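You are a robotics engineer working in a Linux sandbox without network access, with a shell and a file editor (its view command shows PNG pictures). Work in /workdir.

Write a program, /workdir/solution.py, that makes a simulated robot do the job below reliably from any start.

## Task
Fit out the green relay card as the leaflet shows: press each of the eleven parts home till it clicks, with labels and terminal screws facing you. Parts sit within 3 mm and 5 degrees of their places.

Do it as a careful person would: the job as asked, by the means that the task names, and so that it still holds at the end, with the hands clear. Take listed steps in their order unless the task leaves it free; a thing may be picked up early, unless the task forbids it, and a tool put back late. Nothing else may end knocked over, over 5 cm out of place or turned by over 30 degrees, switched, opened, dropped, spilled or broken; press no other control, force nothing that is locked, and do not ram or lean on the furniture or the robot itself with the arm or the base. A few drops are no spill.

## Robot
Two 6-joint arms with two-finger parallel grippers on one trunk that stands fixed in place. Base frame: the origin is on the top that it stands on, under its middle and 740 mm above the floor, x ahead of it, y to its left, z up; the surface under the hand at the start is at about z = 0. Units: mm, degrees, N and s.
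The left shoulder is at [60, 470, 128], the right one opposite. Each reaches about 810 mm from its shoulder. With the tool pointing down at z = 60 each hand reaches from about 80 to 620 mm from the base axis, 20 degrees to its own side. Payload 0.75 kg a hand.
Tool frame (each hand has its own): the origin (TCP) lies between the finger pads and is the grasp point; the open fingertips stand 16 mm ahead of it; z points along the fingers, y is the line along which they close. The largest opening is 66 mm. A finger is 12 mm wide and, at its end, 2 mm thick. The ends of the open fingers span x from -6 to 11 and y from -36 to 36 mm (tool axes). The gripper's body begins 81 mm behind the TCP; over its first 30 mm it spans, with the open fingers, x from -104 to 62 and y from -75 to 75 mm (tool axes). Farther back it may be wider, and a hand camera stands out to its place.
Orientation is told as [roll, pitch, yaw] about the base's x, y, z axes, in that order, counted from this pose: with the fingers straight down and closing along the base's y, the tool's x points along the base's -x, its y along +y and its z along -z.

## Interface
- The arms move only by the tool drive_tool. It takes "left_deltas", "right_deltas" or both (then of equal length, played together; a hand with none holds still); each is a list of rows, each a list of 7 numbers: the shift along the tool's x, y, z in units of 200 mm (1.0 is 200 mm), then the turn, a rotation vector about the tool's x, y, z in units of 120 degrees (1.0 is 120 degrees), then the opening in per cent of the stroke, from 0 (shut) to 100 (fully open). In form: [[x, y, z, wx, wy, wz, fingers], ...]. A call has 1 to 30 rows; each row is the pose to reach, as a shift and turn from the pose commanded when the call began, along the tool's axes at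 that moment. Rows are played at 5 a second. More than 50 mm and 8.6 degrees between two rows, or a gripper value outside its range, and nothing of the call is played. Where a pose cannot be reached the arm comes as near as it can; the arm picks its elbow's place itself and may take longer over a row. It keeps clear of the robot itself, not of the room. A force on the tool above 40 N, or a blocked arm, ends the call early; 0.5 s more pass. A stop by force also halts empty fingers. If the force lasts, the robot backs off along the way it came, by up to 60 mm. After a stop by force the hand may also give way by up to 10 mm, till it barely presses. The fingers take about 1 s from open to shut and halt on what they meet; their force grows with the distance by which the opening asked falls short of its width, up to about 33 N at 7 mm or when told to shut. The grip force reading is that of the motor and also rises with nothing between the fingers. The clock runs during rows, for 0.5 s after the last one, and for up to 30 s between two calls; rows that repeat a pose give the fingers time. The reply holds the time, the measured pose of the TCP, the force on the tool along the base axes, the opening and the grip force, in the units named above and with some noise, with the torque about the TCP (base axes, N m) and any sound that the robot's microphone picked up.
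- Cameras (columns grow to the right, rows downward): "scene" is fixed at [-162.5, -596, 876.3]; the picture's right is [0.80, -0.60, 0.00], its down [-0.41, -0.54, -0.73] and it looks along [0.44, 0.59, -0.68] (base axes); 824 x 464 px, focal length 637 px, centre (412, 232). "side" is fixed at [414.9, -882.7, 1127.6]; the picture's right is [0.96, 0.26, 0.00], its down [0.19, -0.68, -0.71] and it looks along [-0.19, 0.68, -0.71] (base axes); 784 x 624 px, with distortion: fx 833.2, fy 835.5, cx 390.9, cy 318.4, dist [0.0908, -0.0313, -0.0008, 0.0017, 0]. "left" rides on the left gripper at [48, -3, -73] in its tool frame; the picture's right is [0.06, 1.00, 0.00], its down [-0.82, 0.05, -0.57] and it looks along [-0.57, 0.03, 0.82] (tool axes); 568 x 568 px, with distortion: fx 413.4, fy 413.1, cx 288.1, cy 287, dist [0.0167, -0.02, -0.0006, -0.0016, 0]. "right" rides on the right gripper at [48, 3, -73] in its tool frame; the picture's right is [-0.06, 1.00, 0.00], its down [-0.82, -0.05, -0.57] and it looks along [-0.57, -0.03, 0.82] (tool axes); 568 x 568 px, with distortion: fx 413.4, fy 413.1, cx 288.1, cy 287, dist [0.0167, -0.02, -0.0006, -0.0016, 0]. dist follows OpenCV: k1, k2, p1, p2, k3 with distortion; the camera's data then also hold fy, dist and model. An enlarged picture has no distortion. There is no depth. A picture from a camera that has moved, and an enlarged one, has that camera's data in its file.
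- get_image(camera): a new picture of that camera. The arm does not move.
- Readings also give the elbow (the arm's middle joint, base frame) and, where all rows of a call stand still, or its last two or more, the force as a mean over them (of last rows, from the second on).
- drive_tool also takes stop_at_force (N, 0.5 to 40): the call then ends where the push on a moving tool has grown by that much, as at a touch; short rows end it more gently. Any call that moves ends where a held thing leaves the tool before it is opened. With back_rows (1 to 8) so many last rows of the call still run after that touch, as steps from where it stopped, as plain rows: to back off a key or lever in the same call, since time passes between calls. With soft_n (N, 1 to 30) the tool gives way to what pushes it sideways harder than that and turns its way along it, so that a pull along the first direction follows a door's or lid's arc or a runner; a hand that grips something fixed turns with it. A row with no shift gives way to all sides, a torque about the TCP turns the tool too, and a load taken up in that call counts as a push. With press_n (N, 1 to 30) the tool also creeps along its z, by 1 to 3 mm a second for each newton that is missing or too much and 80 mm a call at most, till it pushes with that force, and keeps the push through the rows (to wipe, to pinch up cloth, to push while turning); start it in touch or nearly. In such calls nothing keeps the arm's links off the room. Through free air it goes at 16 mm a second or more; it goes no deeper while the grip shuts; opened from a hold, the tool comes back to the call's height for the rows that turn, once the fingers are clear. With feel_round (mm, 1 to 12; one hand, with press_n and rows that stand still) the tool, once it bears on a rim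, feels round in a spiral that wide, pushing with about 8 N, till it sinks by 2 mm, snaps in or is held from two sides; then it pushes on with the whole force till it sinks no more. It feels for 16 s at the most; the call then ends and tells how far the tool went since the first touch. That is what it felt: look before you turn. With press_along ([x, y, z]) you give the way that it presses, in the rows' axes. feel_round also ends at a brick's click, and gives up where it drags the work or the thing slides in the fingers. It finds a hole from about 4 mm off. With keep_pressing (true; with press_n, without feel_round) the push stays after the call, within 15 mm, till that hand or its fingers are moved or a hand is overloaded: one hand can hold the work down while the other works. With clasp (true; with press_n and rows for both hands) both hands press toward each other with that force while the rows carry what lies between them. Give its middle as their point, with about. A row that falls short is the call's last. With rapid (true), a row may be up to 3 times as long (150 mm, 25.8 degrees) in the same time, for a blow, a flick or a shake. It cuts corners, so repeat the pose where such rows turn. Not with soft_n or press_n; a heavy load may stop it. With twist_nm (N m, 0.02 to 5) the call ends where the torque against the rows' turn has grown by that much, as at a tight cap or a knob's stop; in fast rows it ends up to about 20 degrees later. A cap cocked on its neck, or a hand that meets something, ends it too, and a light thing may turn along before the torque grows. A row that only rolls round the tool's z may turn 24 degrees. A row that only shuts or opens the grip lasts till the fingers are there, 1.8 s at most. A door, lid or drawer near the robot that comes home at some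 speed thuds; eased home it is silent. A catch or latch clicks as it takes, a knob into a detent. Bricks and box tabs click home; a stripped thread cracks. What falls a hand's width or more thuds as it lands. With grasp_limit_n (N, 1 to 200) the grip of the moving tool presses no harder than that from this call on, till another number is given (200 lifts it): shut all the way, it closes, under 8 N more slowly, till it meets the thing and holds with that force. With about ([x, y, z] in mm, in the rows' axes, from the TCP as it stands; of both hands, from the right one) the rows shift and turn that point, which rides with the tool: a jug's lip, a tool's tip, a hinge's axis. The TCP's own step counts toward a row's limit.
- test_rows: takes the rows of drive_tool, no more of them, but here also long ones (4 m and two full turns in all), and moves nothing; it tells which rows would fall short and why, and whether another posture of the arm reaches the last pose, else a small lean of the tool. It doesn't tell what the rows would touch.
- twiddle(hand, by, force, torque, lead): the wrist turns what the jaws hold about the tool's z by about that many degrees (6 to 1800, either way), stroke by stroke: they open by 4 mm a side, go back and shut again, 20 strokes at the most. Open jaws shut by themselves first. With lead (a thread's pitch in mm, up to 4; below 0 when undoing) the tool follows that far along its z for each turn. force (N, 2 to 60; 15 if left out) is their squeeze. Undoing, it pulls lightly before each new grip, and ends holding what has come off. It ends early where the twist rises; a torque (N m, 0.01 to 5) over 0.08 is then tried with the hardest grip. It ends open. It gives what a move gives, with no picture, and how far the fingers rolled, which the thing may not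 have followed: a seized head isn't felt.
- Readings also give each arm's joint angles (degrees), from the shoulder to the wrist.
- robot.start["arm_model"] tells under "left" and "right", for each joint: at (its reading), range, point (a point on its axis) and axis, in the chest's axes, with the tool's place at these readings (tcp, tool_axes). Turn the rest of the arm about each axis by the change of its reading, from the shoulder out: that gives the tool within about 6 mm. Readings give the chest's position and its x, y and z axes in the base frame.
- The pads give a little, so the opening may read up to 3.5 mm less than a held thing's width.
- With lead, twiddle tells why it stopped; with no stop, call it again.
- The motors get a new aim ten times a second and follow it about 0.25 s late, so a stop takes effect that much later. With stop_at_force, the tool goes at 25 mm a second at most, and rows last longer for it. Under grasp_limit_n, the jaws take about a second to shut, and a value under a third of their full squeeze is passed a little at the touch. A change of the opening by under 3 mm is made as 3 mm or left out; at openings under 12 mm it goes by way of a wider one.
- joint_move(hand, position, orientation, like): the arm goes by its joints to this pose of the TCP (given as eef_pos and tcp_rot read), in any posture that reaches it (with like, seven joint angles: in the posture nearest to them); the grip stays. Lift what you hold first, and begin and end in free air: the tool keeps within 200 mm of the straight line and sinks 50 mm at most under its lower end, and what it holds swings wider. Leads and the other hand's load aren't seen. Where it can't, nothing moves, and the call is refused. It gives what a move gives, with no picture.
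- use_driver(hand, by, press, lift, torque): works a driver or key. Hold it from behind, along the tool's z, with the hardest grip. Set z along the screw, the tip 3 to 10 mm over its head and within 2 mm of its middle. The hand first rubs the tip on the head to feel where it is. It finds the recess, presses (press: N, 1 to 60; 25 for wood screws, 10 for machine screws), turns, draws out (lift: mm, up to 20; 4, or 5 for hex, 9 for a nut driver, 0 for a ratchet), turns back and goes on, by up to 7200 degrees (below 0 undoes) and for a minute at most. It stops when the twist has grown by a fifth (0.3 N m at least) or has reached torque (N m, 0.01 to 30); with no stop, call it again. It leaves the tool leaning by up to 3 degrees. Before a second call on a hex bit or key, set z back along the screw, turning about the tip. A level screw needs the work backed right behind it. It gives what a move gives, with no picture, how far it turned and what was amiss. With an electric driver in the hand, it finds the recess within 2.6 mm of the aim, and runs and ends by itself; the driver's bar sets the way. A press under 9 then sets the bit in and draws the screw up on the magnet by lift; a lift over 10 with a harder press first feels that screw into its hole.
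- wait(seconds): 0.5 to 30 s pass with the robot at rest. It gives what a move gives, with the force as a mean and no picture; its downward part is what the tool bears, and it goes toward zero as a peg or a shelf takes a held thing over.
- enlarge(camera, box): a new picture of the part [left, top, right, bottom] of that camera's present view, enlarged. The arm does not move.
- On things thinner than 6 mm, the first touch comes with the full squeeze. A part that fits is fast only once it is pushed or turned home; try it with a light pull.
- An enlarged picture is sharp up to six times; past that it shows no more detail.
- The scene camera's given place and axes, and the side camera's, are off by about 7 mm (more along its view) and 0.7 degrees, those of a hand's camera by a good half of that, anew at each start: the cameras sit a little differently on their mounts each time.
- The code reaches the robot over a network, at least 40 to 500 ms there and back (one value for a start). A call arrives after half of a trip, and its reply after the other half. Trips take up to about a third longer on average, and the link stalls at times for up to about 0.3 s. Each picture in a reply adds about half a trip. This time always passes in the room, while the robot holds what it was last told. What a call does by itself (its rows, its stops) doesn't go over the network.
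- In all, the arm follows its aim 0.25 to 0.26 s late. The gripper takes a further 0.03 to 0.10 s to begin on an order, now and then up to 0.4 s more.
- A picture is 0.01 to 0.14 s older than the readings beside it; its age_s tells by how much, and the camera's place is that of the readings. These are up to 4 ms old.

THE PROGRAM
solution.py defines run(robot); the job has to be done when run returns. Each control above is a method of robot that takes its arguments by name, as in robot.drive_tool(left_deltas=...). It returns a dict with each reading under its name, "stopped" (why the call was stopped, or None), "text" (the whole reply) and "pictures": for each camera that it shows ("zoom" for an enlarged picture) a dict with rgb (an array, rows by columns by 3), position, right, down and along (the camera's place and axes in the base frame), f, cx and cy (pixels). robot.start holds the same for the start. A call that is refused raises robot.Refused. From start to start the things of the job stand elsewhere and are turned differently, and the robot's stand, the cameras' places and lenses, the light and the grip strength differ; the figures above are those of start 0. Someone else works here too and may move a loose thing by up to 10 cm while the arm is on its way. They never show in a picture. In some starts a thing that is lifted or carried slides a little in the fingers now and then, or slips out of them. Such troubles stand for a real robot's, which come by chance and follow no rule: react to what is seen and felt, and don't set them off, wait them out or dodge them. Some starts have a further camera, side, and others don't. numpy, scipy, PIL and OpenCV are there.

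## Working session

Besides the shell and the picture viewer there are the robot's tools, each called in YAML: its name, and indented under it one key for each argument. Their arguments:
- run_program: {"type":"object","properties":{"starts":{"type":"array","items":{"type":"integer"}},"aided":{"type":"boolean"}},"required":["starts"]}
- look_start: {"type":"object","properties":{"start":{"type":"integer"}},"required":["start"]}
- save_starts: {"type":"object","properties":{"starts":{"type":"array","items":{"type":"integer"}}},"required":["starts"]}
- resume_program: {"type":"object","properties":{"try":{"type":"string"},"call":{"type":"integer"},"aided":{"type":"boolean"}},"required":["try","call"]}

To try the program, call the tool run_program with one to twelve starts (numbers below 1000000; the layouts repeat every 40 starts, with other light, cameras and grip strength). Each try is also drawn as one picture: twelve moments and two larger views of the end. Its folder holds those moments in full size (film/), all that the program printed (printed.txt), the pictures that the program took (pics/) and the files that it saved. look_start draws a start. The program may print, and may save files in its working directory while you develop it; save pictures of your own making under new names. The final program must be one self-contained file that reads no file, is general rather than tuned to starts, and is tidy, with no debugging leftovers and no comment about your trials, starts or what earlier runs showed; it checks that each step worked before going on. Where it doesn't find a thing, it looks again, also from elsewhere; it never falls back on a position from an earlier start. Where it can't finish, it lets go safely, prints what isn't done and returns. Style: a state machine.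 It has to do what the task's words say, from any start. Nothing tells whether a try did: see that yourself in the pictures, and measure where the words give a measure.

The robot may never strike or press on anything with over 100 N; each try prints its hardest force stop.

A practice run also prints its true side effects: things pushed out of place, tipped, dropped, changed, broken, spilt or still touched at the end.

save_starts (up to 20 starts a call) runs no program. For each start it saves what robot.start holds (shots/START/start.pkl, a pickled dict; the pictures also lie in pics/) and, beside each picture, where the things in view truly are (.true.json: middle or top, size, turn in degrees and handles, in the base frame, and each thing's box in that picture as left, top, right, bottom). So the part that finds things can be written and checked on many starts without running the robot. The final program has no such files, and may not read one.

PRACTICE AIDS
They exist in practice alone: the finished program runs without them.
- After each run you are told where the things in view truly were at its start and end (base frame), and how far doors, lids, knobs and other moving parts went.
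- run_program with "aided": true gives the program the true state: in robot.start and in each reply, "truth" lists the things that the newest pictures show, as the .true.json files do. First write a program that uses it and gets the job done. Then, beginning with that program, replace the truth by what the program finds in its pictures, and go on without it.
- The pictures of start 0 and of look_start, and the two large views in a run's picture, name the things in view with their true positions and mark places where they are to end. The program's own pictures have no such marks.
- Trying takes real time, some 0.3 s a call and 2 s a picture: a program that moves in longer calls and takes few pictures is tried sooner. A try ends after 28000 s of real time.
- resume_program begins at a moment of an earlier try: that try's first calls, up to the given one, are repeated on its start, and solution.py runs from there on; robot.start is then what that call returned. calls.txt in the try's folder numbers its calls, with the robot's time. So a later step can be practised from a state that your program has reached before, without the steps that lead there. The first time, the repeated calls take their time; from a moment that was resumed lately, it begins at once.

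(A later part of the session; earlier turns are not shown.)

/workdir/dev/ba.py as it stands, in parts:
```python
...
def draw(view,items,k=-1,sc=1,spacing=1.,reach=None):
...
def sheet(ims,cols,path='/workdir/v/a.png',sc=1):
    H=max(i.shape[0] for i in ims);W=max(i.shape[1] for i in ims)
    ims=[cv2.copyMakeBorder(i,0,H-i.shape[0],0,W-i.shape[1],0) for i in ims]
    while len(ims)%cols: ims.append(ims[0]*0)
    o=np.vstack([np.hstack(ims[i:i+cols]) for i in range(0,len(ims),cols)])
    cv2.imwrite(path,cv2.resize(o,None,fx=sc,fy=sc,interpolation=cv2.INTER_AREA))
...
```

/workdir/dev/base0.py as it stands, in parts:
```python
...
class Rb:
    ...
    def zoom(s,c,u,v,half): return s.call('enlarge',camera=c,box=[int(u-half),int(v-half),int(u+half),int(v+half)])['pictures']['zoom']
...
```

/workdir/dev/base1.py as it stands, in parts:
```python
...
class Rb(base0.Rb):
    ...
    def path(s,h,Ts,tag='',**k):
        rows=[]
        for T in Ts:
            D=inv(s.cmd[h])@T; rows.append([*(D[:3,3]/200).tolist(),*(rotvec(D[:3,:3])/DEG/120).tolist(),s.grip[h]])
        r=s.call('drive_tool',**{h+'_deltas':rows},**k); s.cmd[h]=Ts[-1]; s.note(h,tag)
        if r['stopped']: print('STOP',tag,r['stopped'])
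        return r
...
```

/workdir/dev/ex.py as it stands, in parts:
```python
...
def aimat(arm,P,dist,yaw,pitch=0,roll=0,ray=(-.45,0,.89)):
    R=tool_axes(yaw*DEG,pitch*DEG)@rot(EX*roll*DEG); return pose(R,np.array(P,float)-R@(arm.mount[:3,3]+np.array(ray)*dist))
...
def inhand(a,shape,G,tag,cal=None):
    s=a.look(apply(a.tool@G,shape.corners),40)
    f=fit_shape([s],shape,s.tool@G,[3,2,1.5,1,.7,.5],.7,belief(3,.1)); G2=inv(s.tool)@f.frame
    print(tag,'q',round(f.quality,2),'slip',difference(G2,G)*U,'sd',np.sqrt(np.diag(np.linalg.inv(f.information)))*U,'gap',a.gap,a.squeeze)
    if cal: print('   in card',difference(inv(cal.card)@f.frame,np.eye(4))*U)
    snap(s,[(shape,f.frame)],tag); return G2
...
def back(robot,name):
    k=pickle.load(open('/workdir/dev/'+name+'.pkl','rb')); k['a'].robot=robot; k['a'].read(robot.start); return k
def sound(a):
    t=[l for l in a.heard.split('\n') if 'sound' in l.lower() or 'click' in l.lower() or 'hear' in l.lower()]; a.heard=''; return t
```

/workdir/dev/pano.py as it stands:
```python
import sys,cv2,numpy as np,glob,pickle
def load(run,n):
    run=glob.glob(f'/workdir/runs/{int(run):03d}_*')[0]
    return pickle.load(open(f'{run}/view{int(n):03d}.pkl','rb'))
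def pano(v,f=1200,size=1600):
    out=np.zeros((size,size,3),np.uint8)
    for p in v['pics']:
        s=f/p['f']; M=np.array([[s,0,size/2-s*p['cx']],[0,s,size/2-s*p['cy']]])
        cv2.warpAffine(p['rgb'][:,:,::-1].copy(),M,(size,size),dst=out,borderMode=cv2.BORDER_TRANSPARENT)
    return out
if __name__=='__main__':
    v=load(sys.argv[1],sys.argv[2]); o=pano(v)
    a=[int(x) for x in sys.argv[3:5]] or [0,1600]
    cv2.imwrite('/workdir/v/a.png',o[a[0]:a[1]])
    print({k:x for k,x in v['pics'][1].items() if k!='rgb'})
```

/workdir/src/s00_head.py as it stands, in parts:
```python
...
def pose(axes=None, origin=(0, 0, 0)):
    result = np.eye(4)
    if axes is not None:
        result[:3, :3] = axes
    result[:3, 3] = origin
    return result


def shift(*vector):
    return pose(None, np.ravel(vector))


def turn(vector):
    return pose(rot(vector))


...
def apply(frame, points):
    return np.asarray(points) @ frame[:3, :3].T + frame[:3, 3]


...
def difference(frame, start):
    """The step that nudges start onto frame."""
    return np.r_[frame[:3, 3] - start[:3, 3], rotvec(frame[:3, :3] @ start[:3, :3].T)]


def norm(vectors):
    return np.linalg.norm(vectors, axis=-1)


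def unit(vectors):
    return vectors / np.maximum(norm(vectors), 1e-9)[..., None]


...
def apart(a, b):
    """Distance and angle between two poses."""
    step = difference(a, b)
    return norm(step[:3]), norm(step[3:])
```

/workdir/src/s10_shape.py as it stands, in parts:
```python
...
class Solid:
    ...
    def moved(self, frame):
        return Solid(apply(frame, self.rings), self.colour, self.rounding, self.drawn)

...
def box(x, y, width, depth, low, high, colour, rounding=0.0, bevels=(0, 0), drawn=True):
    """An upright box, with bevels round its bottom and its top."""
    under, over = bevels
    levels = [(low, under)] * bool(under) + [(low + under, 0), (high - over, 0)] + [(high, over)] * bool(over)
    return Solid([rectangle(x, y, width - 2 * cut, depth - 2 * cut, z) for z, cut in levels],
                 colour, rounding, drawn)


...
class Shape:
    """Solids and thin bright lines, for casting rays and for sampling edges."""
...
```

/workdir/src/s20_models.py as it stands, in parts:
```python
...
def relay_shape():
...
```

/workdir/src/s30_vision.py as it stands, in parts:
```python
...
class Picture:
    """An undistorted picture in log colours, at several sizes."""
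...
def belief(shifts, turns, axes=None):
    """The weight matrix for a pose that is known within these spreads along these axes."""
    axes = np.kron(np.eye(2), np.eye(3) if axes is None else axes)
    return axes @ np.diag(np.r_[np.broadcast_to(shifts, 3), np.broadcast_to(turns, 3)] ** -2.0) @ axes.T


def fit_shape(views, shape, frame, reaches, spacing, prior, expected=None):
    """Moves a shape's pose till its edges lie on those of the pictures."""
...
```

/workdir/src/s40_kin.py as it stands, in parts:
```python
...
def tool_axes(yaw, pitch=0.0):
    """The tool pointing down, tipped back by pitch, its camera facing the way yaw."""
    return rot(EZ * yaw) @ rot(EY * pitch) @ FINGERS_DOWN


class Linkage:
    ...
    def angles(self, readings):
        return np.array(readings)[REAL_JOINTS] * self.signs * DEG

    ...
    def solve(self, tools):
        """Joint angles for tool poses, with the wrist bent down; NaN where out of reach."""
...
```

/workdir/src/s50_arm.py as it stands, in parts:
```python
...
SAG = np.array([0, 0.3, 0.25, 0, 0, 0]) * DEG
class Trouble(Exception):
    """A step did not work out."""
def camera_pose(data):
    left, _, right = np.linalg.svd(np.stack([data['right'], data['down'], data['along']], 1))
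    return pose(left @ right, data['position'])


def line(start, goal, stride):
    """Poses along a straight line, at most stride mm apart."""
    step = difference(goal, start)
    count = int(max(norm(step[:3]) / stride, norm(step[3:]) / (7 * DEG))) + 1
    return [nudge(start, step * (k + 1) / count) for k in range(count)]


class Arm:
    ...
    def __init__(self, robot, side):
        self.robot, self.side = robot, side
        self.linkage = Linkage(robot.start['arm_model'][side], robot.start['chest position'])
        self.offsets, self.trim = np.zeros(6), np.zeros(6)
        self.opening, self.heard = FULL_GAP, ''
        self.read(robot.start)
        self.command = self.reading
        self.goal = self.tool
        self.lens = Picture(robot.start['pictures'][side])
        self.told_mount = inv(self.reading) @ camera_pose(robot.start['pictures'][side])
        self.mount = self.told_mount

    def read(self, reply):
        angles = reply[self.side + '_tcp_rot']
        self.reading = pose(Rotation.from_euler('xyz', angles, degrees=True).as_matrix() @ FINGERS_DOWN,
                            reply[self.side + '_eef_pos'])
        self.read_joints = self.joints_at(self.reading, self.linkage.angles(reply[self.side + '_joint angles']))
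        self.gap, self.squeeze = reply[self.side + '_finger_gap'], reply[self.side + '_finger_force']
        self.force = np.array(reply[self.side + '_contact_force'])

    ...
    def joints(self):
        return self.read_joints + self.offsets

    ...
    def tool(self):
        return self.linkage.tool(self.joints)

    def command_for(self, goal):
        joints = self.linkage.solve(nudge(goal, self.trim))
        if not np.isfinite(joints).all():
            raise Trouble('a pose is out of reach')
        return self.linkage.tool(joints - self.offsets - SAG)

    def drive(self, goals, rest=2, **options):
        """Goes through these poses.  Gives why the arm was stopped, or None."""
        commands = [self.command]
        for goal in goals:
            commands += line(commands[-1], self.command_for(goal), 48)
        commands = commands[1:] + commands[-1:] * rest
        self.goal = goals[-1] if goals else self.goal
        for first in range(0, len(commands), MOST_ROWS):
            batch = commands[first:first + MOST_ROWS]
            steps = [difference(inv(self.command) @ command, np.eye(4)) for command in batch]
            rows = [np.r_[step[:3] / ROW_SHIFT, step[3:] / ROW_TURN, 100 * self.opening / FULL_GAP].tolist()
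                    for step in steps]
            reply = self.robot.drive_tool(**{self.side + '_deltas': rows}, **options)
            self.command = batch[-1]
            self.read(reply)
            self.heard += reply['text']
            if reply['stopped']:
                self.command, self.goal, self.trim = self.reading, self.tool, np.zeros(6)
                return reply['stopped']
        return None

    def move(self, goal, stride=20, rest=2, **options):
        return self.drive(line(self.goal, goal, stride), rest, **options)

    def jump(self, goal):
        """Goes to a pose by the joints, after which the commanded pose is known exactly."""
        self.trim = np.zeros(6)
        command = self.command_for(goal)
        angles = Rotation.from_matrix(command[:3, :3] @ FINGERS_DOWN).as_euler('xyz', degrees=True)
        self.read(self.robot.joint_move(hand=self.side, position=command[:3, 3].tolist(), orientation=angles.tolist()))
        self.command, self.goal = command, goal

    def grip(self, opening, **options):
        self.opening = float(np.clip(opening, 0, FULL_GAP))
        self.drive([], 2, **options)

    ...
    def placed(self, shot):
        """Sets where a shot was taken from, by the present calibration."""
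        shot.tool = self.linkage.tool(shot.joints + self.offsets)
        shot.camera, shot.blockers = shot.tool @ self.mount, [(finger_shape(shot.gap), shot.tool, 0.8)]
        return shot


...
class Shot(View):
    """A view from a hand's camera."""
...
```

```bash
cd /workdir/runs/011_start0; head -24 printed.txt; ls; tail -22 calls.txt | cut -c1-200; python -c "
import sys; sys.path.insert(0,'/workdir/dev')
from ba import *; import glob
sheet([cv2.imread(f) for f in sorted(glob.glob('x*.png'))],4,sc=.75)"
```

```text
cal 0.76 [-0.   -0.24 -0.18 -2.59  1.95  0.01] [-0.17 -2.05  0.18 -0.25 -0.19  0.01] [251.63  66.07  -0.  ]
cal 0.85 [ 0.   -0.34 -0.09 -2.43  2.15  4.58] [ 0.1  -2.09  0.25 -0.23 -0.17  0.06] [242.83  65.95  -0.  ]
cal 0.86 [ 0.   -0.19 -0.34 -2.45  2.29  4.78] [-0.1  -2.04  0.48 -0.27 -0.15  0.06] [242.8   65.29   0.  ]
cal 0.86 [-0.   -0.15 -0.37 -2.47  2.29  4.82] [-0.13 -2.01  0.39 -0.26 -0.15  0.05] [242.8   65.13   0.  ]
cal 0.8 [ 0.   -0.08 -0.37 -2.44  2.19  4.73] [-0.01 -2.08 -0.17 -0.23 -0.15  0.06] [243.28  64.93   0.  ]
[[-0.14 -0.23  0.25  0.02  0.05 -0.05]
 [-0.23  0.11 -0.18  0.03  0.01 -0.05]
 [ 0.02 -0.24 -0.04 -0.01 -0.04  0.08]
 [-0.02  0.1  -0.01  0.06 -0.08  0.02]
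 [ 0.37  0.26  0.06  0.02 -0.01  0.01]]
located 0.6757337592740364 0.8028173937908171 [160.86 247.38  -0.76]
80 [170. 252.]
50 [170. 252.]
28 [170. 252.]
  settle [ 0.05  1.24 -3.2   0.15  0.18 -0.13] [ 1.2 -0.9  1.8]
  settle [ 0.52 -0.24 -0.22 -0.13  0.05 -0.05] [ 0.1 -0.6  2.4]
  settle [-0.71  0.89  0.57  0.06  0.03  0.14] [ 0.9 -0.5  0.8]
  settle [-0.4   0.4   0.96 -0.02 -0.05  0.13] [ 0.3 -1.   1.2]
gripped 26.9 33.5 [-0.29  1.05 -1.86  0.01  0.17 -0.23]
table q 0.68 slip [-1.5  -1.04 -2.67  1.91 -1.6   0.39] sd [0.14 0.08 0.1  0.1  0.22 0.13] gap 26.9 33.5
lifted q 0.64 slip [ 0.01  0.08 -0.04 -0.14  0.   -0.14] sd [0.14 0.07 0.12 0.11 0.21 0.14] gap 26.9 33.3
  settle [-0.13 -0.22 -0.17  0.05  0.06 -0.21] [ 0.4 -0.5  1.3]
hover q 0.76 slip [ 1.46  0.27 -0.3  -0.31  1.75  0.09] sd [0.11 0.09 0.09 0.13 0.17 0.13] gap 26.9 33.0
   in card [-85.93  54.69  36.19  -0.27  -1.69   0.12]
calls.txt
film
film.png
pics
printed.txt
solution.py
x001_loc.png
x002_table.png
x003_lifted.png
x004_hover.png
x005_card.png
x006_landed.png
x007_pressed.png
x008_after.png
43 56.4 s drive_tool
44 58.7 s drive_tool
45 61.0 s drive_tool
46 63.2 s drive_tool
47 63.4 s enlarge
48 64.9 s drive_tool
49 66.2 s drive_tool
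50 67.4 s drive_tool
51 68.7 s drive_tool
52 70.0 s drive_tool
53 71.2 s drive_tool
54 72.5 s drive_tool
55 73.8 s drive_tool
56 75.1 s drive_tool
57 76.4 s drive_tool
58 77.7 s drive_tool
59 77.9 s enlarge
60 79.4 s drive_tool
61 80.7 s drive_tool
62 82.4 s drive_tool
63 83.8 s drive_tool
64 84.0 s enlarge
```

View /workdir/v/a.png

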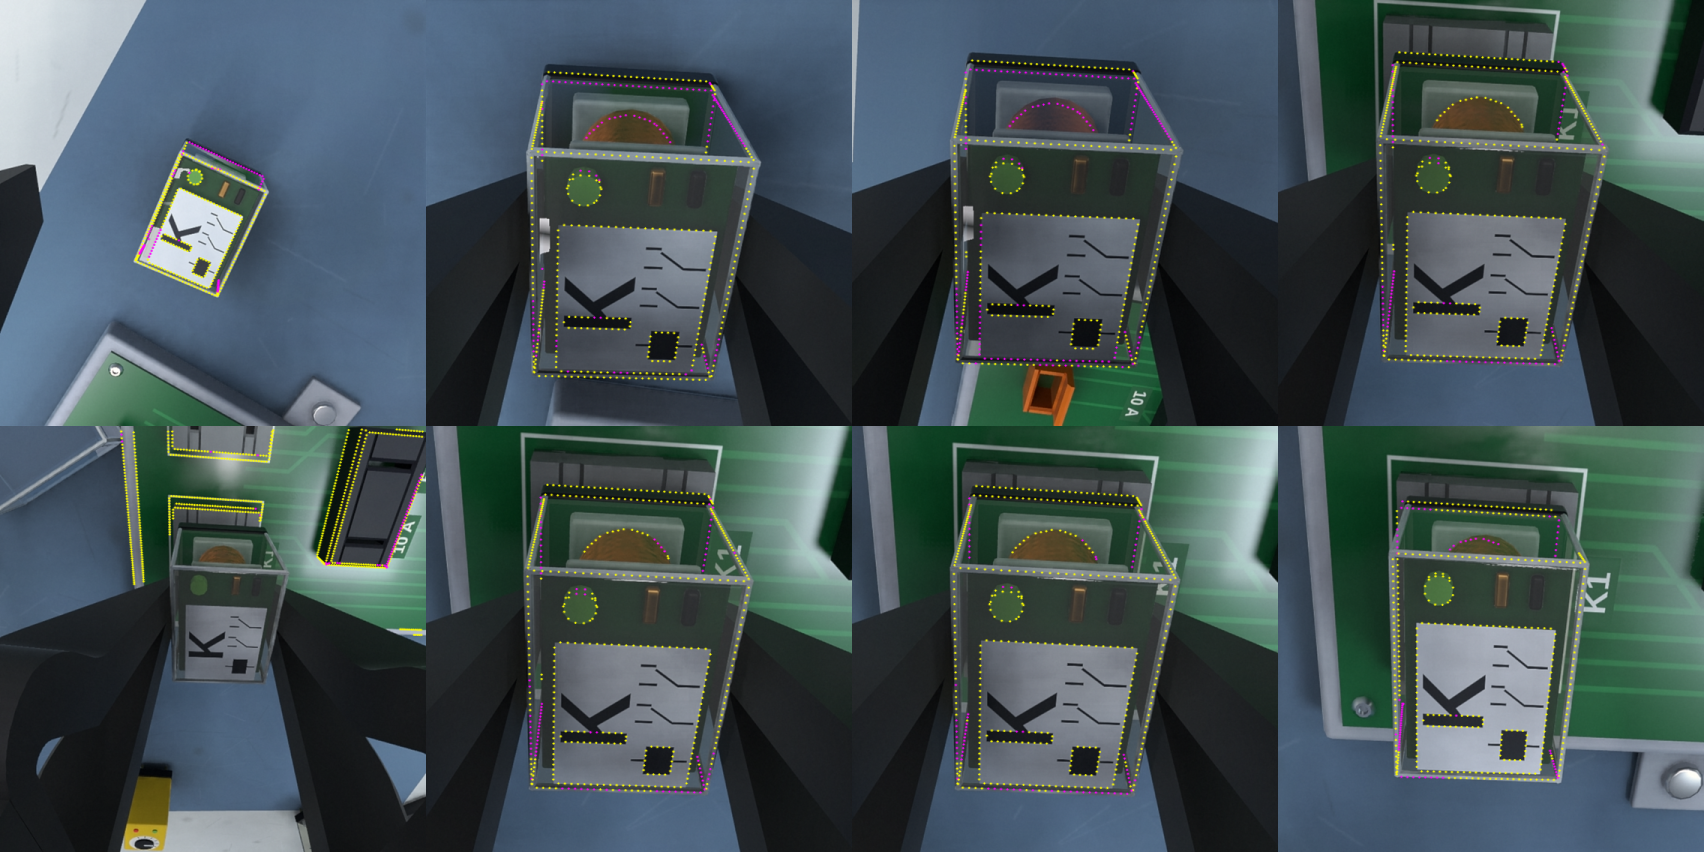

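```bash
cd /workdir; sed -n 30,38p runs/011_start0/calls.txt; python - <<'EOF'
p='/workdir/dev/ex.py'; s=open(p).read()
s=s[:s.index('def sound')]+'''def sound(a):
    t=[l for l in a.heard.split('\\n') if not l.startswith(('left_','right_','time_s','chest','left joints allow','right joints allow')) and l]; a.heard=''; return t
'''
open(p,'w').write(s)
EOF
sed -i "s/self.heard += reply\['text'\]/self.heard += reply['text'] + '\\\\n'/" src/s50_arm.py
cat > solution.py <<'EOF'
import sys; sys.path.insert(0,'/workdir/dev')
from ex import *
def run(robot):
    k=back(robot,'hover1'); a,cal,G,seat=k['a'],k['cal'],k['G'],k['seat']; sh=relay_shape(); a.heard=''
    for k in range(2):
        st=a.drive([shift(0,0,z)@seat@inv(G) for z in (14,14,10,7,5,3)]); e=difference(a.tool@G,seat); print(k,e*U,a.force,a.gap,sound(a),st)
        a.trim[:2]-=.7*e[:2]
    for z in (0,-2,6,-4,6,-8,6,-12,-15,-18,0,4,7,10):
        goal=shift(0,0,z)@seat@inv(G)
        st=a.move(goal,3); e=difference(a.tool@G,seat); print(z,e*U,a.force,a.gap,sound(a),st)
    a.move(seat@inv(G)); a.grip(44); a.move(shift(0,0,50)@a.goal); a.grip(66)
    a.jump(aimat(a,seat[:3,3]+[0,0,15],150,-60,-35)); a.drive([],1)
    inhand(a,sh,inv(a.tool)@shift(0,0,1)@seat,'after',cal)
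EOF
```

```text
30 32.5 s enlarge
31 34.6 s drive_tool
32 34.8 s enlarge
33 37.8 s joint_move
34 39.5 s drive_tool
35 39.7 s enlarge
36 40.1 s enlarge
37 42.6 s drive_tool
38 44.9 s drive_tool
```

resume_program:
  try: "011_start0"
  call: 36

```text
start 0: the program ran to its end; ended at 78 s after 23 calls; force stops 1, the hardest at 42 N; side effects: none; picture: runs/012_start0/film.png
truly, at the start (base frame, mm): plug-in relay middle [412.0, 376.0, 21.0], turned -79.0 degrees; plug-in relay middle [170.0, 252.0, 21.0], turned 99.0 degrees; plug-in relay middle [200.0, 390.0, 21.0], turned -32.0 degrees; timer module middle [345.0, 341.0, 24.0], turned 84.0 degrees; processor module middle [376.0, 270.0, 11.0], turned 11.0 degrees; orange terminal block middle [366.0, -32.0, 12.0], turned -176.0 degrees; green terminal block middle [141.0, -98.0, 8.0], turned -123.0 degrees; grey terminal block middle [242.0, -202.0, 12.0], turned -157.0 degrees; red fuse middle [122.0, -1.0, 3.0], turned 149.0 degrees; beige fuse middle [167.0, -162.0, 3.0], turned -67.0 degrees; fuse cover middle [377.0, 117.0, 16.0], turned 30.0 degrees; clogged element middle [390.0, -440.0, 18.0], turned 90.0 degrees; leaflet middle [541.0, -560.0, 133.0], turned -90.0 degrees; scrap tray middle [280.0, -365.0, 15.0], turned -90.0 degrees; parts holder middle [310.0, -135.0, 7.0], turned -90.0 degrees
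truly, at the end (base frame, mm): plug-in relay middle [412.0, 376.0, 21.0], turned -79.0 degrees; plug-in relay middle [310.0, 157.0, 42.0], turned -90.0 degrees; plug-in relay middle [200.0, 390.0, 21.0], turned -32.0 degrees; timer module middle [345.0, 341.0, 24.0], turned 84.0 degrees; processor module middle [376.0, 270.0, 11.0], turned 11.0 degrees; orange terminal block middle [366.0, -32.0, 12.0], turned -176.0 degrees; green terminal block middle [141.0, -98.0, 8.0], turned -123.0 degrees; grey terminal block middle [242.0, -202.0, 12.0], turned -157.0 degrees; red fuse middle [122.0, -1.0, 3.0], turned 149.0 degrees; beige fuse middle [167.0, -162.0, 3.0], turned -67.0 degrees; fuse cover middle [377.0, 117.0, 16.0], turned 30.0 degrees; clogged element middle [390.0, -440.0, 18.0], turned 90.0 degrees; leaflet middle [541.0, -560.0, 133.0], turned -90.0 degrees; scrap tray middle [280.0, -365.0, 15.0], turned -90.0 degrees; leaflet middle [543.0, 51.0, 133.0], turned -90.0 degrees; parts holder middle [310.0, -135.0, 7.0], turned -90.0 degrees
0 [ 0.69 -0.24  3.1  -0.18 -0.02  0.05] [-0.6 -0.5  2. ] 26.9 [] None
1 [ 0.68 -0.34  3.31 -0.17 -0.    0.05] [ 0.5 -0.2  1.3] 26.9 [] None
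0 [ 0.57 -0.21  1.39 -0.18 -0.08  0.15] [ 0.  -0.7  1.6] 26.9 [] None
-2 [ 0.6  -0.27  1.2  -0.25 -0.09  0.16] [0.5 0.9 9.8] 26.9 [] None
6 [-0.01  0.4   1.5   0.01  0.03  0.23] [ 3.1 -2.5 -3.9] 26.9 [] None
-4 [ 0.67 -0.24  1.08 -0.24 -0.19  0.25] [-0.9  1.8 13.1] 26.9 [] None
6 [ 0.01  0.35  1.6  -0.05  0.01  0.14] [ 0.6 -1.4 -1.9] 26.9 [] None
-8 [ 0.85 -0.46  0.96 -0.44 -0.32  0.06] [-3.7  5.7 20.6] 26.9 [] None
6 [ 0.08  0.44  2.7  -0.05  0.   -0.04] [ 1.  -1.  -2.1] 26.9 [] None
-12 [ 1.35 -0.66  0.75 -0.46 -0.36 -0.01] [-5.9  8.3 25.4] 26.9 [] None
-15 [ 0.76 -0.56 -0.45 -0.62 -0.44 -0.02] [-7.5 10.4 30. ] 26.8 ['heard: snap'] None
-18 [ 0.66 -0.56 -0.35 -0.64 -0.45 -0.12] [-0.6  0.6  4.7] 26.8 ['stops so far: 1, the hardest at 42 N', 'stopped in row 4 (left hand): the force on the tool passed its limit at 42 N (the readings are from after the stop); the commanded pose is now the measured one'] stopped in row 4 (left hand): the force on the tool passed its limit at 42 N (the readings are from after the stop); the commanded pose is now the measured one
0 [ 0.65 -0.56 -0.24 -0.62 -0.45 -0.2 ] [-0.4  0.  -9.1] 26.8 ['stops so far: 1, the hardest at 42 N'] None
4 [ 0.53 -0.42 -0.16 -0.44 -0.43 -0.21] [  3.3  -4.8 -19.8] 26.8 ['stops so far: 1, the hardest at 42 N'] None
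7 [-0.12  0.29  4.7   0.14 -0.04 -0.08] [-0.3 -0.4 -2.7] 26.8 ['heard: pop', 'stops so far: 1, the hardest at 42 N'] None
10 [-0.39  0.78  5.93  0.31  0.16 -0.1 ] [-0.8  0.6 -2.3] 26.8 ['stops so far: 1, the hardest at 42 N'] None
after q 0.82 slip [ 0.91  2.11 -0.74 -0.35  0.32 -0.57] sd [0.07 0.12 0.05 0.09 0.09 0.11] gap 65.8 0.0
   in card [-88.25  57.08  21.74   0.04   0.3    0.7 ]
```

```bash
cd /workdir
ls runs/012_start0/pics runs/011_start0/pics | head -40; cat runs/012_start0/pics/*zoom.json | head -c 600; cat >> dev/ex.py <<'EOF'
def loadshot(a,f,gap):
    import json
    d=json.load(open(f.replace('.png','.json'))); d['rgb']=cv2.imread(f)[:,:,::-1].copy()
    return a.placed(Shot(None,[Picture(d)],arm=a,joints=a.linkage.solve(camera_pose(d)@inv(a.told_mount)),gap=gap))
EOF
cd dev; python - <<'EOF'
from ex import *
import glob
k=pickle.load(open('hover1.pkl','rb')); a,cal=k['a'],k['cal']; sh=relay_shape(); seat=cal.card@shift(-87,55,20); ims=[]
for f,gap in zip(sorted(glob.glob('../runs/011*/pics/*zoom.png'))[-5:]+glob.glob('../runs/012*/pics/*zoom.png')[-1:],(27,27,27,27,66,66)):
    s=loadshot(a,f,gap); P=s.tool@k['G'] if gap<60 else shift(0,0,1)@seat
    s.blockers.append((sh,P,2)); c=fit_shape([s],CARD,cal.card,[4,3,2,1,1,.7],1,belief(3,.01)); s.blockers.pop()
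    p=fit_shape([s],sh,P if gap<60 else c.frame@inv(cal.card)@P,[1.5,1,.7,.5],.7,belief(3,.01))
    print(f,c.quality,difference(c.frame@inv(cal.card)@seat,seat)*U,p.quality,difference(inv(c.frame)@p.frame,np.eye(4))*U, s.joints/DEG)
    ims.append(ba.draw(s,[(CARD,c.frame),(sh,p.frame)],reach=.7))
ba.sheet(ims[-3:],3,sc=.8)
EOF
```

```text
runs/011_start0/pics:
000_left.json
000_left.png
000_right.json
000_right.png
000_scene.json
000_scene.png
000_side.json
000_side.png
003_zoom.json
003_zoom.png
007_zoom.json
007_zoom.png
011_zoom.json
011_zoom.png
014_zoom.json
014_zoom.png
018_zoom.json
018_zoom.png
021_zoom.json
021_zoom.png
025_scene.json
025_scene.png
027_scene.json
027_scene.png
029_scene.json
029_scene.png
035_zoom.json
035_zoom.png
037_zoom.json
037_zoom.png
041_zoom.json
041_zoom.png
042_zoom.json
042_zoom.png
056_zoom.json
056_zoom.png
071_zoom.json
071_zoom.png
077_zoom.json
{"position": [312.9, 109.8, 143.9], "right": [-0.9921, -0.1249, -0.0145], "down": [-0.1121, 0.827, 0.551], "along": [-0.0568, 0.5482, -0.8344], "f": 411.4, "cx": 286.9, "cy": 286.5, "age_s": 0.097}{"position": [237.5, 264.5, 102.7], "right": [0.8106, 0.5844, -0.0375], "down": [0.227, -0.2544, 0.9401], "along": [0.5399, -0.7706, -0.3388], "f": 1001.0, "cx": 313.9, "cy": 370.8, "age_s": 0.118}../runs/011_start0/pics/041_zoom.png 0.9373503364144461 [ 0.87 -0.01  0.38  0.09 -0.34  0.07] 0.7627886209692812 [-85.98  53.91  35.82  -0.62  -1.75   0.08] [ -51.67   13.43  103.77   -0.11   60.98 -145.27]
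../runs/011_start0/pics/042_zoom.png 0.934064451106122 [ 0.91 -0.04  0.39  0.1  -0.21  0.1 ] 0.7302146292432031 [-85.98  53.83  35.76  -0.48  -1.78   0.04] [ -51.67   13.45  103.77   -0.11   60.98 -145.27]
../runs/011_start0/pics/056_zoom.png 0.9380522277359709 [ 0.83  0.21  0.68  0.11 -0.35  0.1 ] 0.7682956283370916 [-87.38  54.58  24.59  -0.24  -0.06   0.09] [ -52.33   14.92  103.85    1.57   60.4  -146.68]
../runs/011_start0/pics/071_zoom.png 0.939629972901803 [ 0.86  0.04  0.3   0.14 -0.31  0.13] 0.7843026216569872 [-86.75  55.42  20.87  -0.06  -0.15  -0.06] [ -52.34   14.89  104.83    1.63   58.47 -146.69]
../runs/011_start0/pics/077_zoom.png 0.9677301969255896 [ 0.81 -0.05  0.77 -0.   -0.25  0.05] 0.7902279186033694 [-88.08  56.92  20.7    2.33   1.35  -0.08] [ -52.71   12.07  100.86    1.67   66.85 -147.16]
../runs/012_start0/pics/073_zoom.png 0.9651983015962045 [ 2.07  1.81  0.32  0.3  -0.21  0.25] 0.8137864170923709 [-86.42  55.04  21.41  -0.16   0.     0.43] [-47.27  -8.4  140.18 -23.54  14.61  30.82]
```

```bash
cd /workdir; cat > src/s45_room.py <<'EOF'
from s25_hand import *


# ---------------------------------------------------------------- obstacles

FAR = 30.0


@dataclass
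class Block:
    """A box about a frame's origin, grown by rounding across that frame's z."""
    frame: np.ndarray
    half: np.ndarray
    rounding: float = 0.0

    def distance(self, points):
        beyond = np.abs(apply(inv(self.frame), points)) - self.half
        across = norm(np.maximum(beyond[:, :2], 0)) + np.minimum(beyond[:, :2].max(1), 0) - self.rounding
        return (np.hypot(np.maximum(across, 0), np.maximum(beyond[:, 2], 0))
                + np.minimum(np.maximum(across, beyond[:, 2]), 0))


def blocks_of(shape, frame):
    """A block round each solid of a shape, but for the slight ones."""
    bounds = [(solid.rings.min((0, 1)), solid.rings.max((0, 1))) for solid in shape.solids]
    return [Block(frame @ shift((low + high) / 2), (high - low) / 2) for low, high in bounds
            if (high - low).min() > 0.5 and (high - low).max() > 4.5]


def rod(start, end, radius):
    start, end = np.array(start, float), np.array(end, float)
    along = unit(end - start)
    across = unit(np.cross(along, (0.36, 0.8, 0.48)))
    return Block(pose(np.c_[across, np.cross(along, across), along], (start + end) / 2),
                 EZ * norm(end - start) / 2, radius)


def clearance(tools, points, blocks, floor=0.0):
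    """For each tool pose, how far its points (with their radii) stay off the blocks and the table."""
    tools = np.reshape(tools, (-1, 4, 4))
    placed = (points[:, :3] @ np.swapaxes(tools[:, :3, :3], 1, 2) + tools[:, None, :3, 3]).reshape(-1, 3)
    radii = np.tile(points[:, 3], len(tools))
    room = np.minimum(placed[:, 2] - floor - radii, FAR)
    x, y, z = placed.T.copy()
    for block in blocks:
        reach = np.abs(block.frame[:3, :3]) @ (block.half + block.rounding * (EX + EY)) + FAR + points[:, 3].max()
        middle = block.frame[:3, 3]
        near = np.flatnonzero((z < middle[2] + reach[2]) & (np.abs(x - middle[0]) < reach[0])
                              & (np.abs(y - middle[1]) < reach[1]))
        if len(near):
            room[near] = np.minimum(room[near], block.distance(placed[near]) - radii[near])
    return room.reshape(len(tools), len(points)).min(1)
EOF
cat >> src/s20_models.py <<'EOF'
TRAY = Shape([box(0, 0, 110, 90, 0, 30, 'red', 1.5, bevels=(4, 0))])
LEAFLET_SLOPE = turn(-EY * 60 * DEG)
LEAFLET = Shape([box(153, 0, 306, 420, -2, 0, 'white').moved(LEAFLET_SLOPE)])
EOF
cat > src/s60_motion.py <<'EOF'
from s45_room import *
from s55_calib import *


# ---------------------------------------------------------------- finding a way

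JOINT_MARGIN = np.array([8, 5, 24, 70, 8, 10]) * DEG
LEAST_WRIST_BEND = 14 * DEG
WAY_ROOM = 17.0


def slack(arm, joints):
    """How far joint angles stay inside the range that is used; below zero where they do not."""
    low, high = arm.linkage.limits.T + (JOINT_MARGIN, -JOINT_MARGIN)
    low[4], high[2] = LEAST_WRIST_BEND, 168 * DEG
    return np.nan_to_num(np.minimum(joints - low, high - joints).min(-1), nan=-1)


def lifted(arm, tool, points, level):
    """Poses that raise the lowest point to level: straight up while the arm reaches, then by the shoulder."""
    rise = level - (apply(tool, points[:, :3])[:, 2] - points[:, 3]).min()
    poses = [tool]
    while rise > 0.1:
        step = min(rise, 10 + 10 * len(poses), 35)
        higher = shift(0, 0, step) @ poses[-1]
        if slack(arm, arm.linkage.solve(higher)) < -2 * DEG:
            reach = norm((poses[-1][:3, 3] - arm.linkage.shoulder)[:2])
            higher = arm.linkage.tool(arm.linkage.solve(poses[-1]) - np.eye(6)[1] * step / max(reach, 200))
        poses.append(higher)
        rise -= step
    return poses


def sweep(arm, start, goal):
    """Poses from start to goal with all joints turning evenly, gentle at both ends."""
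    first, last = arm.linkage.solve(start), arm.linkage.solve(goal)
    probes = [arm.linkage.tool(first + (last - first) * share) for share in np.linspace(0, 1, 7)]
    steps = np.array([apart(a, b) for a, b in zip(probes, probes[1:])]) / (44, 6.5 * DEG)
    length = np.r_[0, np.cumsum(steps.max(1) + 1e-6)]
    strides = np.r_[0.4, np.ones(int(length[-1] + 0.1)), 0.5, 0.1]
    shares = np.interp(np.cumsum(strides) / strides.sum() * length[-1], length, np.linspace(0, 1, 7))
    return [arm.linkage.tool(first + (last - first) * share) for share in shares]


def home_pose(arm):
    return pose(tool_axes(0), arm.linkage.shoulder * (1, 1, 0) + (230, 0, 230))


def route(arm, goal, points, blocks):
    """A clear way for the hand (its points) to goal: up, across and down."""
    start = arm.goal
    first, last = arm.linkage.solve(start), arm.linkage.solve(goal)
    drawn_in = arm.linkage.solve(home_pose(arm))
    drawn_in[[0, 5]] = (first + last)[[0, 5]] / 2
    ways = []
    for by_way_of in ([], [arm.linkage.tool(drawn_in)]):
        for level in (WAY_ROOM + 5, 50, 70, 90, 130, 190):
            up, down = lifted(arm, start, points, level), lifted(arm, goal, points, level)[::-1]
            stops = [up[-1], *by_way_of, down[0]]
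            across = [step for a, b in zip(stops, stops[1:]) for step in sweep(arm, a, b)]
            dense = [step for a, b in zip([up[-1]] + across, across) for step in line(a, b, 16)]
            room = clearance(dense, points, blocks).min()
            ways.append((room, up[1:] + across + down[1:]))
            if room >= WAY_ROOM:
                return ways[-1][1]
    room, way = max(ways, key=lambda entry: entry[0])
    if room < min(4, clearance(start, points, blocks)[0] - 1):
        raise Trouble('there is no clear way')
    return way


def outlooks(arm, targets, distance, slants, rolls=8):
    """Tool poses in reach whose camera sees a target between the fingers, slanted that far from above."""
    sight = unit(np.array([-0.5, 0, 0.87]))
    level = rot(EY * np.arcsin(-sight[0]))
    leans = [rot(np.array([np.cos(a), np.sin(a), 0]) * slant * DEG)
             for slant in slants for a in np.arange(8 if slant else 1) * np.pi / 4]
    axes = np.array([lean @ tool_axes(yaw) @ level for lean in leans for yaw in np.arange(rolls) * 2 * np.pi / rolls])
    targets = np.reshape(targets, (-1, 1, 3))
    tools = np.tile(np.eye(4), (len(targets), len(axes), 1, 1))
    tools[..., :3, :3], tools[..., :3, 3] = axes, targets - axes @ (arm.mount[:3, 3] + distance * sight)
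    tools = tools.reshape(-1, 4, 4)
    return tools[slack(arm, arm.linkage.solve(tools)) > 0]
EOF
python - <<'EOF'
p='/workdir/src/s50_arm.py'; s=open(p).read()
s=s.replace("""        self.read(self.robot.joint_move(hand=self.side, position=command[:3, 3].tolist(), orientation=angles.tolist()))
""","""        like = np.insert(self.linkage.solve(command) * self.linkage.signs / DEG, 2, 0)
        self.read(self.robot.joint_move(hand=self.side, position=command[:3, 3].tolist(),
                                        orientation=angles.tolist(), like=like.tolist()))
""")
s=s.replace("self.offsets, self.trim = np.zeros(6), np.zeros(6)","self.offsets, self.local_offsets, self.trim = np.zeros((3, 6))")
s=s.replace("return self.read_joints + self.offsets","return self.read_joints + self.offsets + self.local_offsets")
s=s.replace("joints - self.offsets - SAG","joints - self.offsets - self.local_offsets - SAG")
s=s.replace("shot.joints + self.offsets)","shot.joints + self.offsets + self.local_offsets)")
open(p,'w').write(s)
EOF
cd dev; python - <<'EOF'
import pickle,numpy as np
for s in range(40):
    st=pickle.load(open(f'/workdir/shots/{s}/start.pkl','rb'))
    a,b=np.array(st['left_eef_pos']),np.array(st['right_eef_pos'])
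    if np.linalg.norm(a-b)<420 or max(a[0],b[0])>400: print(s,a,b,st['left_tcp_rot'],st['right_tcp_rot'],st['left_finger_gap'],st['left_joint angles'])
EOF
```

```text
1 [319.1 150.1 220.8] [280.9 -66.3 248.4] [0.7, 0.5, -0.3] [-0.9, 0.4, 0.2] 65.9 [51.0, 10.8, 0.0, 77.5, 0.0, 92.6, 50.6]
3 [332.1 253.3 252.8] [286.3 -38.9 252.3] [0.3, 0.6, -0.2] [-0.8, 0.5, 0.2] 66.0 [38.4, -1.6, 0.0, 87.2, 0.2, 95.1, 38.2]
4 [282.6 213.7 315.3] [351.8 -30.6 219. ] [0.7, 0.6, -0.1] [-0.8, 0.5, 0.3] 65.9 [49.1, -0.8, 0.0, 74.1, 0.0, 107.6, 48.9]
5 [295.9 296.1 296.9] [289.   -1.4 219.4] [0.5, 0.6, -0.1] [-0.9, 0.5, 0.1] 65.9 [36.4, -10.8, 0.0, 88.7, -0.1, 102.9, 36.3]
6 [349.  228.6 220.8] [343.  -83.6 219.6] [0.5, 0.7, -0.1] [-0.8, 0.5, 0.3] 65.9 [39.8, 3.9, 0.0, 86.6, 0.1, 90.4, 39.7]
8 [326.7 394.5 305. ] [289.    3.9 218.8] [0.3, 0.7, 0.1] [-0.8, 0.5, 0.3] 65.9 [15.9, -13.4, 0.0, 89.7, -0.1, 104.5, 15.8]
9 [316.2 158.1 264.5] [339.2 -98.9 245.6] [0.7, 0.5, -0.2] [-0.8, 0.5, 0.3] 66.0 [50.6, 10.1, 0.0, 70.0, -0.1, 100.8, 50.4]
10 [299.2 292.3 297.8] [284.8 -46.1 264. ] [0.5, 0.4, -0.1] [-0.9, 0.4, 0.3] 66.0 [36.7, -9.9, 0.0, 87.6, -0.1, 103.0, 36.5]
11 [361.8 346.5 300.1] [348.8 -54.7 219.1] [0.3, 0.7, -0.1] [-0.8, 0.7, 0.2] 66.0 [22.2, -4.3, 0.0, 81.1, 0.0, 104.0, 22.1]
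13 [318.2 151.6 257. ] [280.9 -65.3 249.5] [0.6, 0.4, -0.1] [-0.8, 0.5, 0.3] 65.9 [51.0, 11.1, 0.0, 70.1, 0.0, 99.6, 50.8]
14 [333.3 332.8 253.8] [288.9   5.5 219.2] [0.4, 0.7, -0.1] [-0.8, 0.4, 0.2] 66.0 [26.7, -9.5, 0.0, 95.7, -0.1, 94.7, 26.6]
16 [389.4 294.3 255.1] [348.3 -56.6 218.9] [0.4, 0.7, -0.1] [-0.8, 0.6, 0.3] 66.0 [28.1, 3.5, 0.0, 80.5, 0.0, 96.8, 27.9]
17 [283.9 211.2 295.8] [349.4 -48.7 218.5] [0.6, 0.5, -0.1] [-0.8, 0.6, 0.3] 65.9 [49.1, -1.3, 0.0, 78.6, 0.0, 103.6, 49.0]
18 [331.1 254.9 255.1] [ 2.885e+02 -1.000e-01  2.187e+02] [0.5, 0.6, -0.1] [-1.0, 0.4, 0.3] 65.9 [38.4, -1.8, 0.0, 87.0, 0.0, 95.7, 38.3]
19 [371.1 267.7 221.4] [286.1 -38.5 251. ] [0.4, 0.7, -0.2] [-0.8, 0.5, 0.3] 65.9 [33.0, 2.8, 0.0, 87.9, 0.1, 90.1, 32.8]
21 [297.6 190.4 261.9] [ 325.4 -136.   220.6] [0.7, 0.5, -0.2] [-0.7, 0.4, 0.2] 65.9 [49.6, 2.4, 0.0, 80.6, 0.0, 97.9, 49.3]
22 [386.3 271.8 220.9] [351.9 -29.6 218.3] [0.5, 0.8, -0.2] [-0.8, 0.5, 0.2] 66.0 [31.3, 4.9, 0.0, 85.3, 0.0, 90.7, 31.1]
24 [356.2 217.5 221. ] [ 269.6 -101.9  275.9] [0.6, 0.7, -0.1] [-0.7, 0.4, 0.3] 66.1 [40.5, 6.4, 0.0, 83.4, 0.0, 91.1, 40.3]
25 [394.6 267.4 221. ] [351.2 -37.7 218.8] [0.4, 0.8, 0.0] [-0.8, 0.6, 0.2] 65.9 [31.2, 6.8, 0.0, 82.9, 0.1, 91.2, 31.1]
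26 [355.5 218.9 220.6] [348.  -62.1 218.7] [0.6, 0.5, -0.1] [-0.9, 0.6, 0.2] 65.9 [40.4, 6.0, 0.0, 83.9, -0.1, 90.9, 40.2]
27 [281.6 214.2 316.9] [341.6 -86.3 219.3] [0.5, 0.5, -0.1] [-0.7, 0.7, 0.3] 66.1 [49.1, -1.0, 0.0, 74.1, 0.1, 107.7, 48.9]
28 [361.1 334.4 256.5] [347.1 -62.  218.6] [0.4, 0.6, -0.1] [-0.9, 0.6, 0.3] 65.9 [24.3, -4.8, 0.0, 90.2, -0.1, 95.4, 24.2]
31 [339.2 244.  221.1] [288.5 -15.  219.2] [0.6, 0.6, -0.1] [-0.9, 0.5, 0.2] 65.9 [39.0, 0.6, 0.0, 90.7, 0.0, 89.6, 38.8]
34 [320.1 147.8 220.5] [339.1 -97.6 219.8] [0.6, 0.6, -0.2] [-0.6, 0.4, 0.2] 66.0 [51.0, 11.3, 0.0, 76.8, 0.1, 92.8, 50.8]
35 [320.2 148.5 250.8] [ 332.9 -116.   220.6] [0.7, 0.5, -0.2] [-0.7, 0.3, 0.1] 66.0 [51.0, 11.8, 0.0, 70.3, 0.0, 98.7, 50.8]
36 [297.2 294.4 277.4] [350.  -48.4 218.5] [0.5, 0.6, -0.1] [-0.9, 0.6, 0.1] 66.0 [36.5, -11.1, 0.0, 92.8, 0.0, 99.1, 36.4]
37 [322.  266.8 283.6] [349.3 -50.8 219.3] [0.4, 0.6, -0.1] [-0.8, 0.5, 0.3] 66.0 [37.8, -3.9, 0.0, 84.0, 0.1, 100.7, 37.7]
38 [341.7 240.4 221.1] [345.5 -70.2 219.3] [0.5, 0.6, -0.2] [-0.7, 0.5, 0.3] 66.0 [39.2, 1.3, 0.0, 89.8, 0.0, 89.8, 39.0]
```

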